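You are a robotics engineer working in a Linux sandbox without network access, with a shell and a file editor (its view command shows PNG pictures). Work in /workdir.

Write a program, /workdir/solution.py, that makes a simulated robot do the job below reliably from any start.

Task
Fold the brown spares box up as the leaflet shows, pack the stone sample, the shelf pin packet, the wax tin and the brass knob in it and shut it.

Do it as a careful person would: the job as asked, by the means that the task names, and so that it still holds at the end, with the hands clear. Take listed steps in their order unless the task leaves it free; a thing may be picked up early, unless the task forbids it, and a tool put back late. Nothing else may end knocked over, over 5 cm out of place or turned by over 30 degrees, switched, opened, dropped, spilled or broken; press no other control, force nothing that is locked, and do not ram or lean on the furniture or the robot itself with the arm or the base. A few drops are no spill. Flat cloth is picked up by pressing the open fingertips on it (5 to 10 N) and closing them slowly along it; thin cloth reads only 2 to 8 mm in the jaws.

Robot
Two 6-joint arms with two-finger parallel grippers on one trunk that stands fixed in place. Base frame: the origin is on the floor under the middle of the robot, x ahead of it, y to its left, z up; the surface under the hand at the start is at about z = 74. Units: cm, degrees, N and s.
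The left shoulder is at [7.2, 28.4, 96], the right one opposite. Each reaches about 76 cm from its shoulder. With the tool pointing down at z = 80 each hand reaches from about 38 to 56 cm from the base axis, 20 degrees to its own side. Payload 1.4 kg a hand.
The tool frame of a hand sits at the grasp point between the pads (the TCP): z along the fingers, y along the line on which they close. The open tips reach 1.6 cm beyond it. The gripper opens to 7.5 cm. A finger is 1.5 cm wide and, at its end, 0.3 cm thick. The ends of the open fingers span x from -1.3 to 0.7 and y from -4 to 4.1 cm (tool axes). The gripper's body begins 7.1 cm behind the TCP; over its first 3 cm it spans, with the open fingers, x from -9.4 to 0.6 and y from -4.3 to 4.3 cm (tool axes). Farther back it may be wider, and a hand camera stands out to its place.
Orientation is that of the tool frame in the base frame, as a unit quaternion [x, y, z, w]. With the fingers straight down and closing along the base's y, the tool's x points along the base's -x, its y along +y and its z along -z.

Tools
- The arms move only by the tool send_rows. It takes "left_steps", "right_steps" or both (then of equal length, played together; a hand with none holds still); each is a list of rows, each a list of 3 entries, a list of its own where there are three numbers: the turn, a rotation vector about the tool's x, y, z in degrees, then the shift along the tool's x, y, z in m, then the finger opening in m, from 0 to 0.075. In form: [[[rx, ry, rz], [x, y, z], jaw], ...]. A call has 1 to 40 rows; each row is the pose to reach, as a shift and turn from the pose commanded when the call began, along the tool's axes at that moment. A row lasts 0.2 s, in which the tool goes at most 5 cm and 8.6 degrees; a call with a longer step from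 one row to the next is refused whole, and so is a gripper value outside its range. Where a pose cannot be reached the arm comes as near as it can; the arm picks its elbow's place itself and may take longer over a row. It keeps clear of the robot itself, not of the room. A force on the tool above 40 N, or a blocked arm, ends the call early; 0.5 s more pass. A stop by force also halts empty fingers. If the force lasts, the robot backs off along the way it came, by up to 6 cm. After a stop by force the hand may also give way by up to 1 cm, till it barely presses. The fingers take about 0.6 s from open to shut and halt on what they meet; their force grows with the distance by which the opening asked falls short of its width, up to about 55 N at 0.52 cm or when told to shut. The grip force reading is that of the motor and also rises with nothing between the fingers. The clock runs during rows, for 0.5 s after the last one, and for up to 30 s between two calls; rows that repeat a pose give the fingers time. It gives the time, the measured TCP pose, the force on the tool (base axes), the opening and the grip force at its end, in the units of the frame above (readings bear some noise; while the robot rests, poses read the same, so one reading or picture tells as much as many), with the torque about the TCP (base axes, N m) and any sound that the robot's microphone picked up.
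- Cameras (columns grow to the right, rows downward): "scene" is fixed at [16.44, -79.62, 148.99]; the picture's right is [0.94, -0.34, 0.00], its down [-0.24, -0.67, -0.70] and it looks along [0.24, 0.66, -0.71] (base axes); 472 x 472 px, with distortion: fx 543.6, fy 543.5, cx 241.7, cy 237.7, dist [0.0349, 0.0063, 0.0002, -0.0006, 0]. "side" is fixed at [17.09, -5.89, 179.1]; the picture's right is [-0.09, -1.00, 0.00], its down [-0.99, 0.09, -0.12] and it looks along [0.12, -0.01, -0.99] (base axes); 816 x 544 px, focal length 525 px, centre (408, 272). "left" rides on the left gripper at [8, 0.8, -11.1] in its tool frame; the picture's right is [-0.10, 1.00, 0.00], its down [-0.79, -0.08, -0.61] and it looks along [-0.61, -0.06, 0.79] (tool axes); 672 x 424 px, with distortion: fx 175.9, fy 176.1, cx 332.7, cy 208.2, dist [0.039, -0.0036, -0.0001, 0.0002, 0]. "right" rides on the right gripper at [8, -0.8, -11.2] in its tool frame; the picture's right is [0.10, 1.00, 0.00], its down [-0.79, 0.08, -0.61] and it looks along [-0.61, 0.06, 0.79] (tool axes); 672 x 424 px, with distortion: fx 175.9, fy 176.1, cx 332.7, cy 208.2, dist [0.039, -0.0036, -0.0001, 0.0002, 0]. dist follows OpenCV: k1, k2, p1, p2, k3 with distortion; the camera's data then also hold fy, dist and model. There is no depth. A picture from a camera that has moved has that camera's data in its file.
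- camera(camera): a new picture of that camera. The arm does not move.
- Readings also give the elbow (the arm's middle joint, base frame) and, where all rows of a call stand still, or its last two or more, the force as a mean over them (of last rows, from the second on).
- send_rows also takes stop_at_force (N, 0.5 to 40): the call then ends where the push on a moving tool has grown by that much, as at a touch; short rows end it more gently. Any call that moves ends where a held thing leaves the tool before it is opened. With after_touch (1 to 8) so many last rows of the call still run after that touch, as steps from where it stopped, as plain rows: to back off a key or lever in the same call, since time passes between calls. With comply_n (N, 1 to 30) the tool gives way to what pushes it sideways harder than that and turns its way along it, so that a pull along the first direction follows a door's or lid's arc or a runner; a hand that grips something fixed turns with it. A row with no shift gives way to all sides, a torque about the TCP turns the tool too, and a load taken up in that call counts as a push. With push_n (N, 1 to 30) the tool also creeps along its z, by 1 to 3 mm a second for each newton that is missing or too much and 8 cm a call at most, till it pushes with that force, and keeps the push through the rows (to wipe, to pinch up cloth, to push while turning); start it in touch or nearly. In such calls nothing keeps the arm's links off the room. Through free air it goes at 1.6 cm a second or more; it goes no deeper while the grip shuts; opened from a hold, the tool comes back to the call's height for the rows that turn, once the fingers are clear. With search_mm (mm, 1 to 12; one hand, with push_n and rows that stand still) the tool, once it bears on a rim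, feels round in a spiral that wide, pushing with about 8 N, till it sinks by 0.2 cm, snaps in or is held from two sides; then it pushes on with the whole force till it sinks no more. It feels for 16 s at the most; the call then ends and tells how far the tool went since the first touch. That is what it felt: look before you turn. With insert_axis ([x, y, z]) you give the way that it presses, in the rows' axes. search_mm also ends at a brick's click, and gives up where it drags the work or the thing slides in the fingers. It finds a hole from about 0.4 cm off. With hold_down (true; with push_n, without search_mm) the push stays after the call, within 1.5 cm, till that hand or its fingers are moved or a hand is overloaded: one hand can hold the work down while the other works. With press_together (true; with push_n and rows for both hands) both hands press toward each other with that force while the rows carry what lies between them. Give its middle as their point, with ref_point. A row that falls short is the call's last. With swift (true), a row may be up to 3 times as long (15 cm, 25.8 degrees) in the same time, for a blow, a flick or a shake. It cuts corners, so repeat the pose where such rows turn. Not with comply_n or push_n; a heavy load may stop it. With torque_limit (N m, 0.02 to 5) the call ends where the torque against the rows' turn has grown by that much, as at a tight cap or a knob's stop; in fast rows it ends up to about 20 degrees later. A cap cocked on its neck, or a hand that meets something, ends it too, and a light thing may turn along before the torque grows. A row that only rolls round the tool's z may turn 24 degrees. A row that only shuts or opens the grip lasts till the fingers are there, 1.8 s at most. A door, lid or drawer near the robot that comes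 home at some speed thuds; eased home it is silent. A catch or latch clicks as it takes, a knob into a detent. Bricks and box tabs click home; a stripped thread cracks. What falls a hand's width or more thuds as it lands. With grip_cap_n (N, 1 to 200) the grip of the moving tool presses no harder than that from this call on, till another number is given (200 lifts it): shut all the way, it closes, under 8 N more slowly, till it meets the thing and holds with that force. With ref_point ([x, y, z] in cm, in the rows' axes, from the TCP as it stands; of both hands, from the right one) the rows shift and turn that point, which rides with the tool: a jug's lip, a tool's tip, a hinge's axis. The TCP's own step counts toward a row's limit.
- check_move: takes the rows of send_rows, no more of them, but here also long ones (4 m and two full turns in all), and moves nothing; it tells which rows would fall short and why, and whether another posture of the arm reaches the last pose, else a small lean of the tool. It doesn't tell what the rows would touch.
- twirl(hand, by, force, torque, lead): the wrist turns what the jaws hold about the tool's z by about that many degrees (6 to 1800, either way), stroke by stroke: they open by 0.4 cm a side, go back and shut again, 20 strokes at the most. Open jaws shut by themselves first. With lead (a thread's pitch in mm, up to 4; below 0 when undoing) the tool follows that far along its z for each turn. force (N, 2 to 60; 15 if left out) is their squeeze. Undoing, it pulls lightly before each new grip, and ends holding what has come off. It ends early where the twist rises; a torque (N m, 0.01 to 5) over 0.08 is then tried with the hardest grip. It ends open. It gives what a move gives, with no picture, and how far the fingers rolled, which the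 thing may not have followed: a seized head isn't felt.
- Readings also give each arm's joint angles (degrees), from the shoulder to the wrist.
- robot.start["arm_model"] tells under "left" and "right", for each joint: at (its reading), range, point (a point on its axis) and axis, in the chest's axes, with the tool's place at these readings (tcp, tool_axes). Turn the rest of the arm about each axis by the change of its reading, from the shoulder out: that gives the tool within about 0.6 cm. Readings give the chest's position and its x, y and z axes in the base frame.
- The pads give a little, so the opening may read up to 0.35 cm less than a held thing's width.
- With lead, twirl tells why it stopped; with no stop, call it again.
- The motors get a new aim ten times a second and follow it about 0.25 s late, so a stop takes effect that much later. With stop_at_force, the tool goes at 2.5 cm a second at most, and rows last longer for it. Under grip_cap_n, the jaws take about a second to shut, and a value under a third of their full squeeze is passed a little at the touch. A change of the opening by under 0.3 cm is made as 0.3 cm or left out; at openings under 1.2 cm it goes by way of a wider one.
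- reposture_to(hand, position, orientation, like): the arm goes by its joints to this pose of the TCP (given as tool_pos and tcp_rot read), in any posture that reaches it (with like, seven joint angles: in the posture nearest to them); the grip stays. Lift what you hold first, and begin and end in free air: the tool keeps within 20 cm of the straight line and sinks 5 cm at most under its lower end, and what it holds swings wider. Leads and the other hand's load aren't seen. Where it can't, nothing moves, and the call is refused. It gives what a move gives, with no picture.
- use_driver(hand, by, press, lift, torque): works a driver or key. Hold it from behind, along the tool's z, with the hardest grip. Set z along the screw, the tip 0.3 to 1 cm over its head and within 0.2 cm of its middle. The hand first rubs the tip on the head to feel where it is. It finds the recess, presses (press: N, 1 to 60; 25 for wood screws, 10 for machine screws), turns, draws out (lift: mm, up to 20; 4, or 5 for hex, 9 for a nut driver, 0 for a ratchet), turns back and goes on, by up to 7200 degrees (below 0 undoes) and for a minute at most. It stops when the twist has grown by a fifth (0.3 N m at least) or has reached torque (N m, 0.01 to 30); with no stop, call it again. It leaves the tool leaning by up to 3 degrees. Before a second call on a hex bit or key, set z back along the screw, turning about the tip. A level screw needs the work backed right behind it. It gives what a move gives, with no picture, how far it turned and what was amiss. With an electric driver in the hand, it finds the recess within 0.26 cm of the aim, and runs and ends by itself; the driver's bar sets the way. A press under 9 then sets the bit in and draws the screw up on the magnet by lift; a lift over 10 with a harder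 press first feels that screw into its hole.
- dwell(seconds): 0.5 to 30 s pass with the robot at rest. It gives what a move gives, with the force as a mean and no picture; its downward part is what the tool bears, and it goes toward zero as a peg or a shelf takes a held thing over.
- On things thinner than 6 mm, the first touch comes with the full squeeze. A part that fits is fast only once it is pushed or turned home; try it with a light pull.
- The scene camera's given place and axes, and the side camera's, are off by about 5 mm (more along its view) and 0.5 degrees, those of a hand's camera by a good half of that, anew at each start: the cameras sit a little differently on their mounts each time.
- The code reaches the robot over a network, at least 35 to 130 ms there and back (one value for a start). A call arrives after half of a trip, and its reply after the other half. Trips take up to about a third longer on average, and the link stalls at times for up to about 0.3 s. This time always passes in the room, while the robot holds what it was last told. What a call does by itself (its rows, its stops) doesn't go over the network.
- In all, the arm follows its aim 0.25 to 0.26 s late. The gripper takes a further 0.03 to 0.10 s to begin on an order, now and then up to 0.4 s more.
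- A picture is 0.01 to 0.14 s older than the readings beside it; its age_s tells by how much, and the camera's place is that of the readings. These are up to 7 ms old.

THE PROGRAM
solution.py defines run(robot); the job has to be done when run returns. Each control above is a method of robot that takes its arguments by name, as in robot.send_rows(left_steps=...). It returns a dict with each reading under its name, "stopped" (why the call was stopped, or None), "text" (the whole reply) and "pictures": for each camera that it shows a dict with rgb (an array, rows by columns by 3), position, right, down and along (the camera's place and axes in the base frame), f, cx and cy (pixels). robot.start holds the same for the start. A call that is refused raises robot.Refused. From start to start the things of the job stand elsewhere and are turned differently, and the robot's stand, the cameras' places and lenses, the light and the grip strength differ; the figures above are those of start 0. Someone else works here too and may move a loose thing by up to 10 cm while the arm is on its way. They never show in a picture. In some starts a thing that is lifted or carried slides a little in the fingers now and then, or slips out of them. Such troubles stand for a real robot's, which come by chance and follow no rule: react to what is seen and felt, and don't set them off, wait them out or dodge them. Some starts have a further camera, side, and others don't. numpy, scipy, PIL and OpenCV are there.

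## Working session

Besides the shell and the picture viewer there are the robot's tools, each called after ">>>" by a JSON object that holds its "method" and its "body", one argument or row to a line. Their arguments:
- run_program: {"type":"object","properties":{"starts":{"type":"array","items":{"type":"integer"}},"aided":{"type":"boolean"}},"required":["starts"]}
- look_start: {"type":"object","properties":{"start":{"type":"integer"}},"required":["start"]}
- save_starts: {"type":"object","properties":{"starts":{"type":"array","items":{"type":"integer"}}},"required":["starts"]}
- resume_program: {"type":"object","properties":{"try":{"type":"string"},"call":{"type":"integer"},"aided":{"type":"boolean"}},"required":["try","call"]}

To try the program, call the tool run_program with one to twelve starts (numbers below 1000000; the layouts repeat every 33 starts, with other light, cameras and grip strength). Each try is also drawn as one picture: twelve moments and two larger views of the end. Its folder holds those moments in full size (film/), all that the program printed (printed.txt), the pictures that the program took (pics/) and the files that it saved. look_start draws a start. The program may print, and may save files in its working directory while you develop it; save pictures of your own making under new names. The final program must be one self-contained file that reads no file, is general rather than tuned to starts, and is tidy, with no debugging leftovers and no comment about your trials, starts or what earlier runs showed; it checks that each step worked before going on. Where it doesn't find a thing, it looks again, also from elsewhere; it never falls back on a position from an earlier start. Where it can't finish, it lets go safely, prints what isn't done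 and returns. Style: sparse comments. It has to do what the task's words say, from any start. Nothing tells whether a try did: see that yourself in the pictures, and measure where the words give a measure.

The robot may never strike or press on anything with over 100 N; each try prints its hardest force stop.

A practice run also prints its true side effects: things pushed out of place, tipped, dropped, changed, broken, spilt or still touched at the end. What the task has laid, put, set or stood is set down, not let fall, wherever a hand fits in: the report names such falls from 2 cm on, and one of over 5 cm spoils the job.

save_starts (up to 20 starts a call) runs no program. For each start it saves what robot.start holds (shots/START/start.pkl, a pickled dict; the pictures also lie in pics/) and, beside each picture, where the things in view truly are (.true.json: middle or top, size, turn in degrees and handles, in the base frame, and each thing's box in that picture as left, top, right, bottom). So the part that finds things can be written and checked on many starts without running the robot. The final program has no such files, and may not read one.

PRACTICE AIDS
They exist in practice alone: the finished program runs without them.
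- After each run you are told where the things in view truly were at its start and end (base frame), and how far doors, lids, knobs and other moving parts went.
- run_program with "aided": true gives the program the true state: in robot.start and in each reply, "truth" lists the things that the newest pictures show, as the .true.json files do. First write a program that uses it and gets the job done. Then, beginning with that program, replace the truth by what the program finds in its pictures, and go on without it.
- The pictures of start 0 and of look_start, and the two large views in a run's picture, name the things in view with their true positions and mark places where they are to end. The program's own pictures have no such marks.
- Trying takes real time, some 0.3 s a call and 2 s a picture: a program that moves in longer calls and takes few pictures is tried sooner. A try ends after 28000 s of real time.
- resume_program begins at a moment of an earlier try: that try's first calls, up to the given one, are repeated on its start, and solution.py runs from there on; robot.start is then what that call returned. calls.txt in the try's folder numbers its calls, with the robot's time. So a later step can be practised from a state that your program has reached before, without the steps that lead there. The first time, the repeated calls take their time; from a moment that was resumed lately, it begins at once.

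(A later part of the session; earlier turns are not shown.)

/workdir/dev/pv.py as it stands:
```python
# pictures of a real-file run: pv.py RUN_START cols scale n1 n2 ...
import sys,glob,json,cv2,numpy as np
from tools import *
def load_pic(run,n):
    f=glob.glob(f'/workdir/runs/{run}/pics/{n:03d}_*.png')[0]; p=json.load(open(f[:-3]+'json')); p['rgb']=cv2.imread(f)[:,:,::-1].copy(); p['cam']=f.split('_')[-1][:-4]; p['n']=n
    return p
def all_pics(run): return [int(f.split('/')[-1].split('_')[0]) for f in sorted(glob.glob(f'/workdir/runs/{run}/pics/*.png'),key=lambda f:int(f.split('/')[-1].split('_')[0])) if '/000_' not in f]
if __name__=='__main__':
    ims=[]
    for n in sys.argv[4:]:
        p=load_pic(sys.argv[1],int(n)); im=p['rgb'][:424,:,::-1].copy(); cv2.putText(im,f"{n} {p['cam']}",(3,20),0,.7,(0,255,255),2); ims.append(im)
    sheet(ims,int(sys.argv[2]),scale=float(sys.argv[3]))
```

View /workdir/v/a.png

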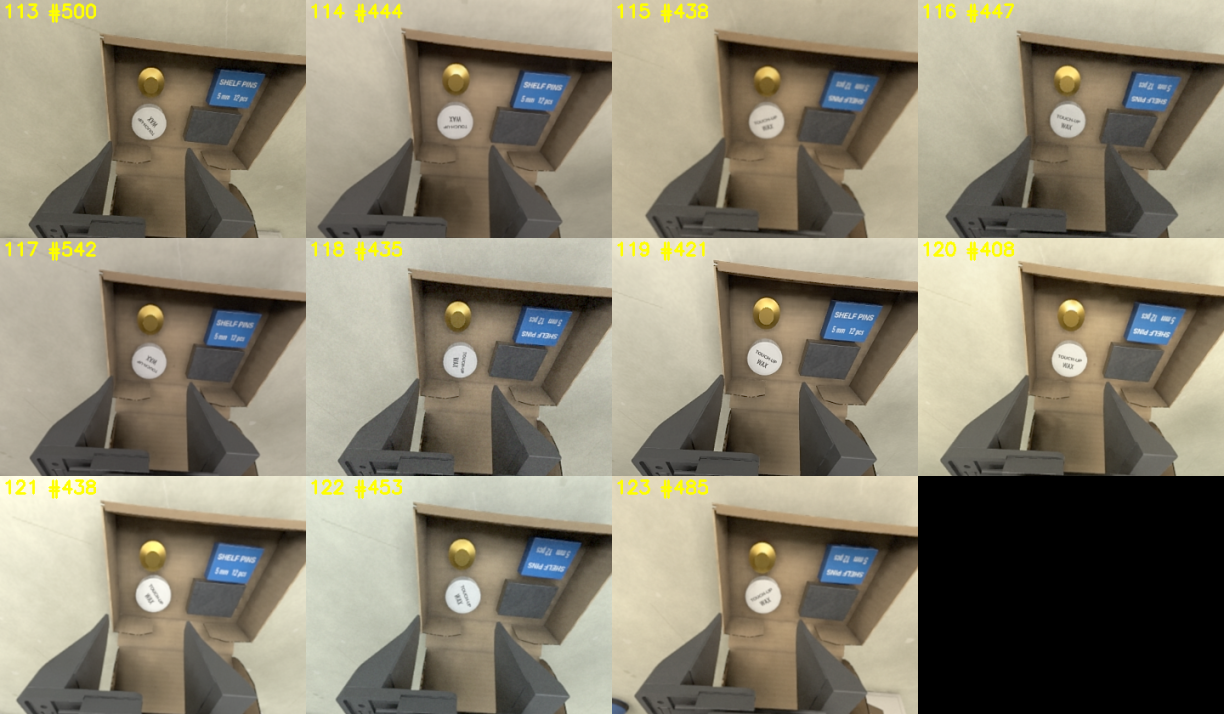

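```bash
cd /workdir; cat dev/lastlook.py; ls
```

```text
# lastlook.py RUN: for each start, the last hand picture that shows the open box's inside
from pv import *
import os
def calls(run): return [l.split() for l in open(f'/workdir/runs/{run}/calls.txt')]
def confirm_pics(run):
    L=calls(run); k=''.join({'send_rows':'r','camera':'c','dwell':'W','reposture_to':'J'}.get(l[3],'?') for l in L)
    P=dict(zip([i for i in range(len(k)) if k[i]=='c'],all_pics(run)))
    return [P[i] for i in range(1,len(k)-1) if k[i-1:i+2]=='rcr']
if __name__=='__main__':
    ims=[]
    for d in sorted(glob.glob(f'/workdir/runs/{sys.argv[1]}*'),key=lambda d:int(d.split('start')[-1])):
        run=os.path.basename(d); best=None
        for n in confirm_pics(run)[::-1]:
            p=load_pic(run,n); C=camera_pose(p)
            if C[2,2]<-.7 and abs(C[1,3])<14 and C[2,3]<99: best=p; break
        if best is None: continue
        im=best['rgb'][20:300,156:516,::-1].astype(float); im=np.uint8(255*(im/255)**.7); cv2.putText(im,f"{run.split('start')[1]} #{best['n']}",(3,20),0,.7,(0,255,255),2); ims.append(im)
    sheet(ims,min(4,len(ims)),scale=float(sys.argv[2]) if len(sys.argv)>2 else .8)
B.sh
L.sh
S.sh
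T.sh
dev
last.sh
pics
runs
shots
show_true.py
solution.py
src
start0
v
```

```bash
cd /workdir; ls runs | tail -13; ls runs/098_start118; for d in runs/097* runs/098*; do echo "== $d"; cat $d/printed.txt | cut -c1-200; done
```

```text
096_start104
097_start137
098_start113
098_start114
098_start115
098_start116
098_start117
098_start118
098_start119
098_start120
098_start121
098_start122
098_start123
calls.txt
film
film.png
pics
printed.txt
solution.py
== runs/097_start137
The box is folded, packed and shut.
== runs/098_start113
clear the table round it: the shelf pin packet slipped out of the fingers
pack the wax tin: the wax tin slipped out of the fingers
The box is folded, packed and shut.
== runs/098_start114
a move was stopped: out of reach
The box is folded, packed and shut.
== runs/098_start115
The box is folded, packed and shut.
== runs/098_start116
pack the brass knob: the brass knob slipped out of the fingers
The box is folded, packed and shut.
== runs/098_start117
clear the table round it: the shelf pin packet slipped out of the fingers
pack the wax tin: the wax tin slipped out of the fingers
The box is folded, packed and shut.
== runs/098_start118
The box is folded, packed and shut.
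== runs/098_start119
The box is folded, packed and shut.
== runs/098_start120
The box is folded, packed and shut.
== runs/098_start121
The box is folded, packed and shut.
== runs/098_start122
The box is folded, packed and shut.
== runs/098_start123
a move was stopped: out of reach
The box is folded, packed and shut.
```

```bash
cd /workdir; grep -nE "open\(|pickle|np\.load|imwrite|imread|truth|import |/workdir|TODO|debug" solution.py; echo ---; grep -nE "#" solution.py | cut -c1-170; echo ---; grep -niE "start [0-9]|run [0-9]|trial|earlier run|layout" solution.py; awk 'length>120' solution.py | wc -l; python3 -m pyflakes solution.py 2>/dev/null | head
```

```text
6:import re
7:from collections import namedtuple
8:from contextlib import suppress
9:from functools import lru_cache
10:from itertools import product
12:import cv2
13:import numpy as np
14:from scipy.optimize import least_squares
15:from scipy.spatial.transform import Rotation
---
33:# ---------------------------------------------------------------- geometry
128:# ---------------------------------------------------------------- the blank
218:# ---------------------------------------------------------------- the arms
225:# Balls (x, y, z, radius) round the gripper, in the frame of the fingertips.
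271:        # joint offsets (6), camera shift and turn (6), shoulder shift and yaw (4)
373:# ---------------------------------------------------------------- pictures
452:# ---------------------------------------------------------------- fitting the box to pictures
638:# ---------------------------------------------------------------- finding the things and the leaflet
640:# size: width (in the jaws), length, height; pinch: height of the fingertips, least and most opening, force in N;
641:# slot: the X of its row in the box, and the turn of the hand there
787:# ---------------------------------------------------------------- moving and looking
1045:# ---------------------------------------------------------------- handling the things
1275:# ---------------------------------------------------------------- laying the blank out
1412:# ---------------------------------------------------------------- folding the walls
1416:# the range of angles to search, the angle that a fold should leave, and the least that will do
1744:# ---------------------------------------------------------------- folding the back wall and the lid
1944:# ---------------------------------------------------------------- packing and shutting
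2111:# ---------------------------------------------------------------- the job
---
0
```

```bash
cd /workdir; cmp solution.py dev/job_097.py && echo same; for d in runs/097* runs/098*; do cmp solution.py $d/solution.py || echo "differs $d"; done; python3 -m py_compile solution.py && echo compiles; ls runs/098_start118/film; sed -n 1,32p solution.py; sed -n 2111,2188p solution.py
```

```text
same
compiles
00_0s.png
01_46s.png
02_81s.png
03_130s.png
04_199s.png
05_297s.png
06_381s.png
07_477s.png
08_563s.png
09_638s.png
10_748s.png
11_832s.png
"""Folds the spares box from its flat blank, packs the four things in it and shuts it.

Lengths are in cm, angles in degrees. The box frame lies under the middle of the box's floor,
with X from the front wall to the lid, Y across and Z up.
"""
import re
from collections import namedtuple
from contextlib import suppress
from functools import lru_cache
from itertools import product

import cv2
import numpy as np
from scipy.optimize import least_squares
from scipy.spatial.transform import Rotation

cv2.setNumThreads(1)

HANDS = ('left', 'right')
SIDE = {'left': 1, 'right': -1}
OTHER = {'left': 'right', 'right': 'left'}
TABLE = 74.0


class Trouble(Exception):
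    """A step did not go as it should."""


class Unreachable(Trouble):
    """A planned move is out of reach or too near the robot's body."""


# ---------------------------------------------------------------- the job

Step = namedtuple('Step', 'title tries action arguments')
STEPS = [Step(title, tries, action, arguments) for title, tries, action, *arguments in (
    ('find the flat box', 2, survey),
    ('clear the table round it', 8, clear_table),
    ('lay it out', 2, lay_out),
    ('measure it', 2, close_look),
    ('fold the right side up', 1, put_side_up, 'right'),
    ('fold the left side up', 1, put_side_up, 'left'),
    ('fold the back ears in', 1, put_back_ears_in),
    ('fold the left ears in', 1, put_ears_in, 'left'),
    ('fold the right ears in', 1, put_ears_in, 'right'),
    ('crease the front wall', 1, start_front),
    ('crease the inner wall', 1, start_inner),
    ('put the front wall up and latch the inner wall', 1, put_front_up),
    ('crease the back wall', 1, start_back),
    ('put the back wall up', 3, put_lid_up),
    ('fold the left wing', 1, put_wing_in, 'left'),
    ('fold the right wing', 1, put_wing_in, 'right'),
    ('fold the flap', 1, put_flap_in),
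    *[(f'pack the {name}', 10, pack, name) for name in THINGS],
    ('shut the lid', 1, shut))]


def release(cell, hand):
    """Opens the fingers, after lowering a thing that they hold till it rests."""
    arm = cell.arms[hand]
    arm.resync()
    if arm.jaw == 0 and arm.width > 1:
        with suppress(Trouble):
            cell.move(hand, (raised(arm.aim, TABLE + 1 - arm.aim[2, 3]), 0), frame=WORLD, speed=0.5, stop_at_force=8)
    cell.move(hand, (arm.aim, min(arm.width + 2.5, OPEN)), frame=WORLD, jaw_speed=0.7, hold=1, grip_cap_n=200)


def retreat(cell, hand):
    """Draws the fingers out as far as they will go, then takes the hand up and aside."""
    P, g = cell.arms[hand].aim, SIDE[hand]
    rest = pose(lean(hand, 10, 0, 45), (33, g * 27, TABLE + 18))
    for back, eased, (top, aside) in product((8, 5, 2, 0), (0, 0.15, 0.3), ((14, 3), (9, 6), (0, 0))):
        out = pose(blend(P, rest, eased)[:3, :3], drawn_back(P, back)[:3, 3])
        way = [(Q, None) for Q in (out, shift(0, g * aside, max(0, TABLE + top - out[2, 3])) @ out, rest)]
        if cell.reaches({hand: way}):
            cell.move(hand, *way, frame=WORLD, speed=2)
            break
    cell.jump(hand, rest)


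def withdraw(cell):
    """Lets go and brings both hands clear of the box."""
    cell.relax(*HANDS)
    for action in release, retreat:
        for hand in sorted(HANDS, key=lambda h: -cell.arms[h].aim[2, 3]):
            with suppress(Trouble):
                action(cell, hand)


def carry_out(cell, step):
    for tries_left in reversed(range(step.tries)):
        try:
            return step.action(cell, *step.arguments)
        except Trouble as trouble:
            print(f'{step.title}: {trouble}')
            withdraw(cell)
            if not tries_left:
                raise


def run(robot):
    cell = Cell(robot)
    for k, step in enumerate(STEPS):
        try:
            carry_out(cell, step)
        except Trouble:
            print('Not done: ' + '; '.join(step.title for step in STEPS[k:]) + '.')
            return
    withdraw(cell)
    print('The box is folded, packed and shut.')
```

View /workdir/runs/098_start118/film.png

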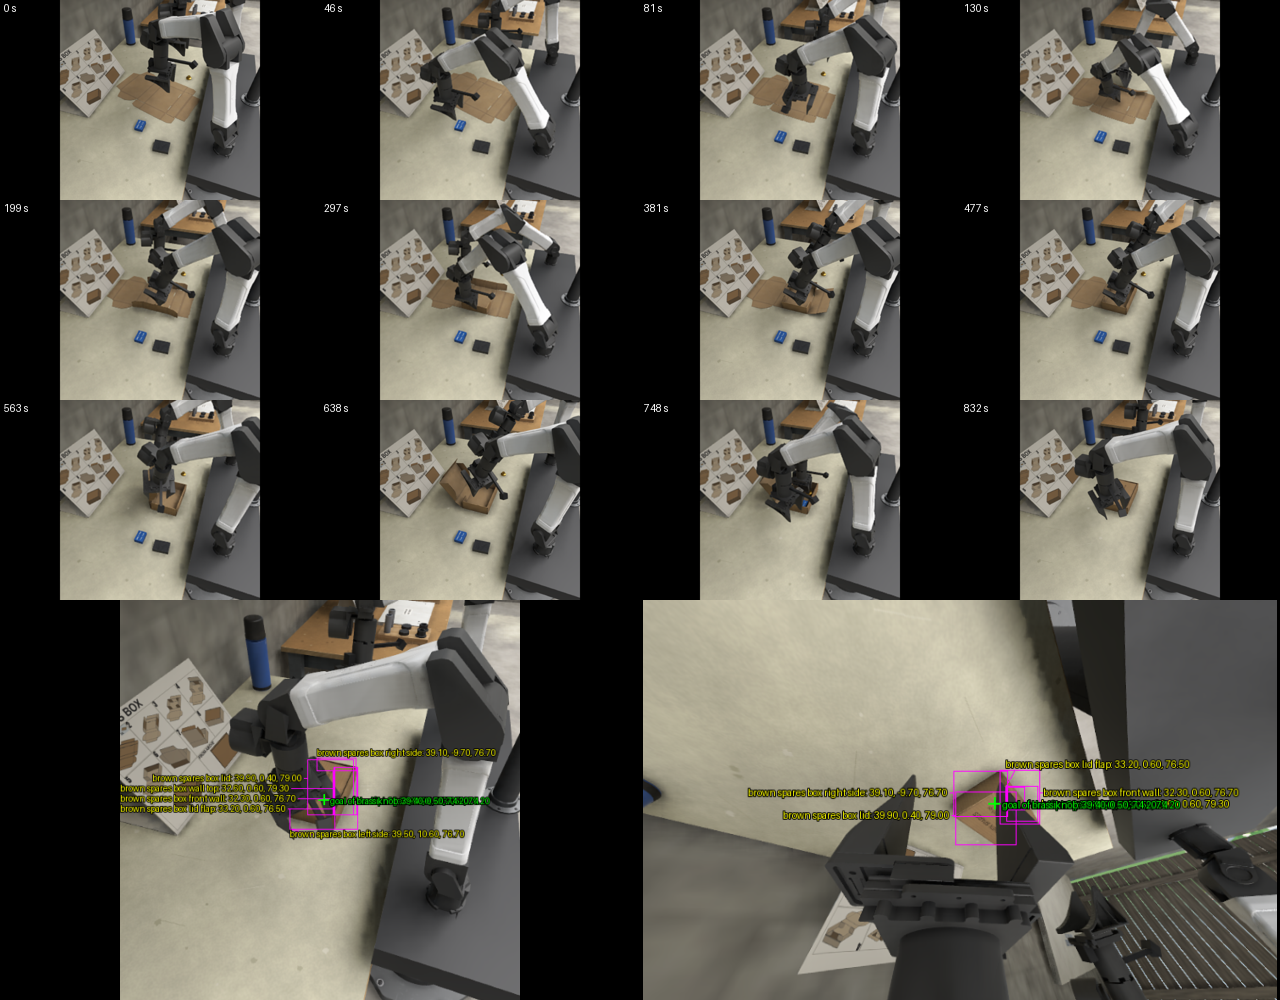

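```bash
cd /workdir; rm -rf __pycache__; cmp solution.py dev/job_097.py && echo final-ok
```

```text
final-ok
```

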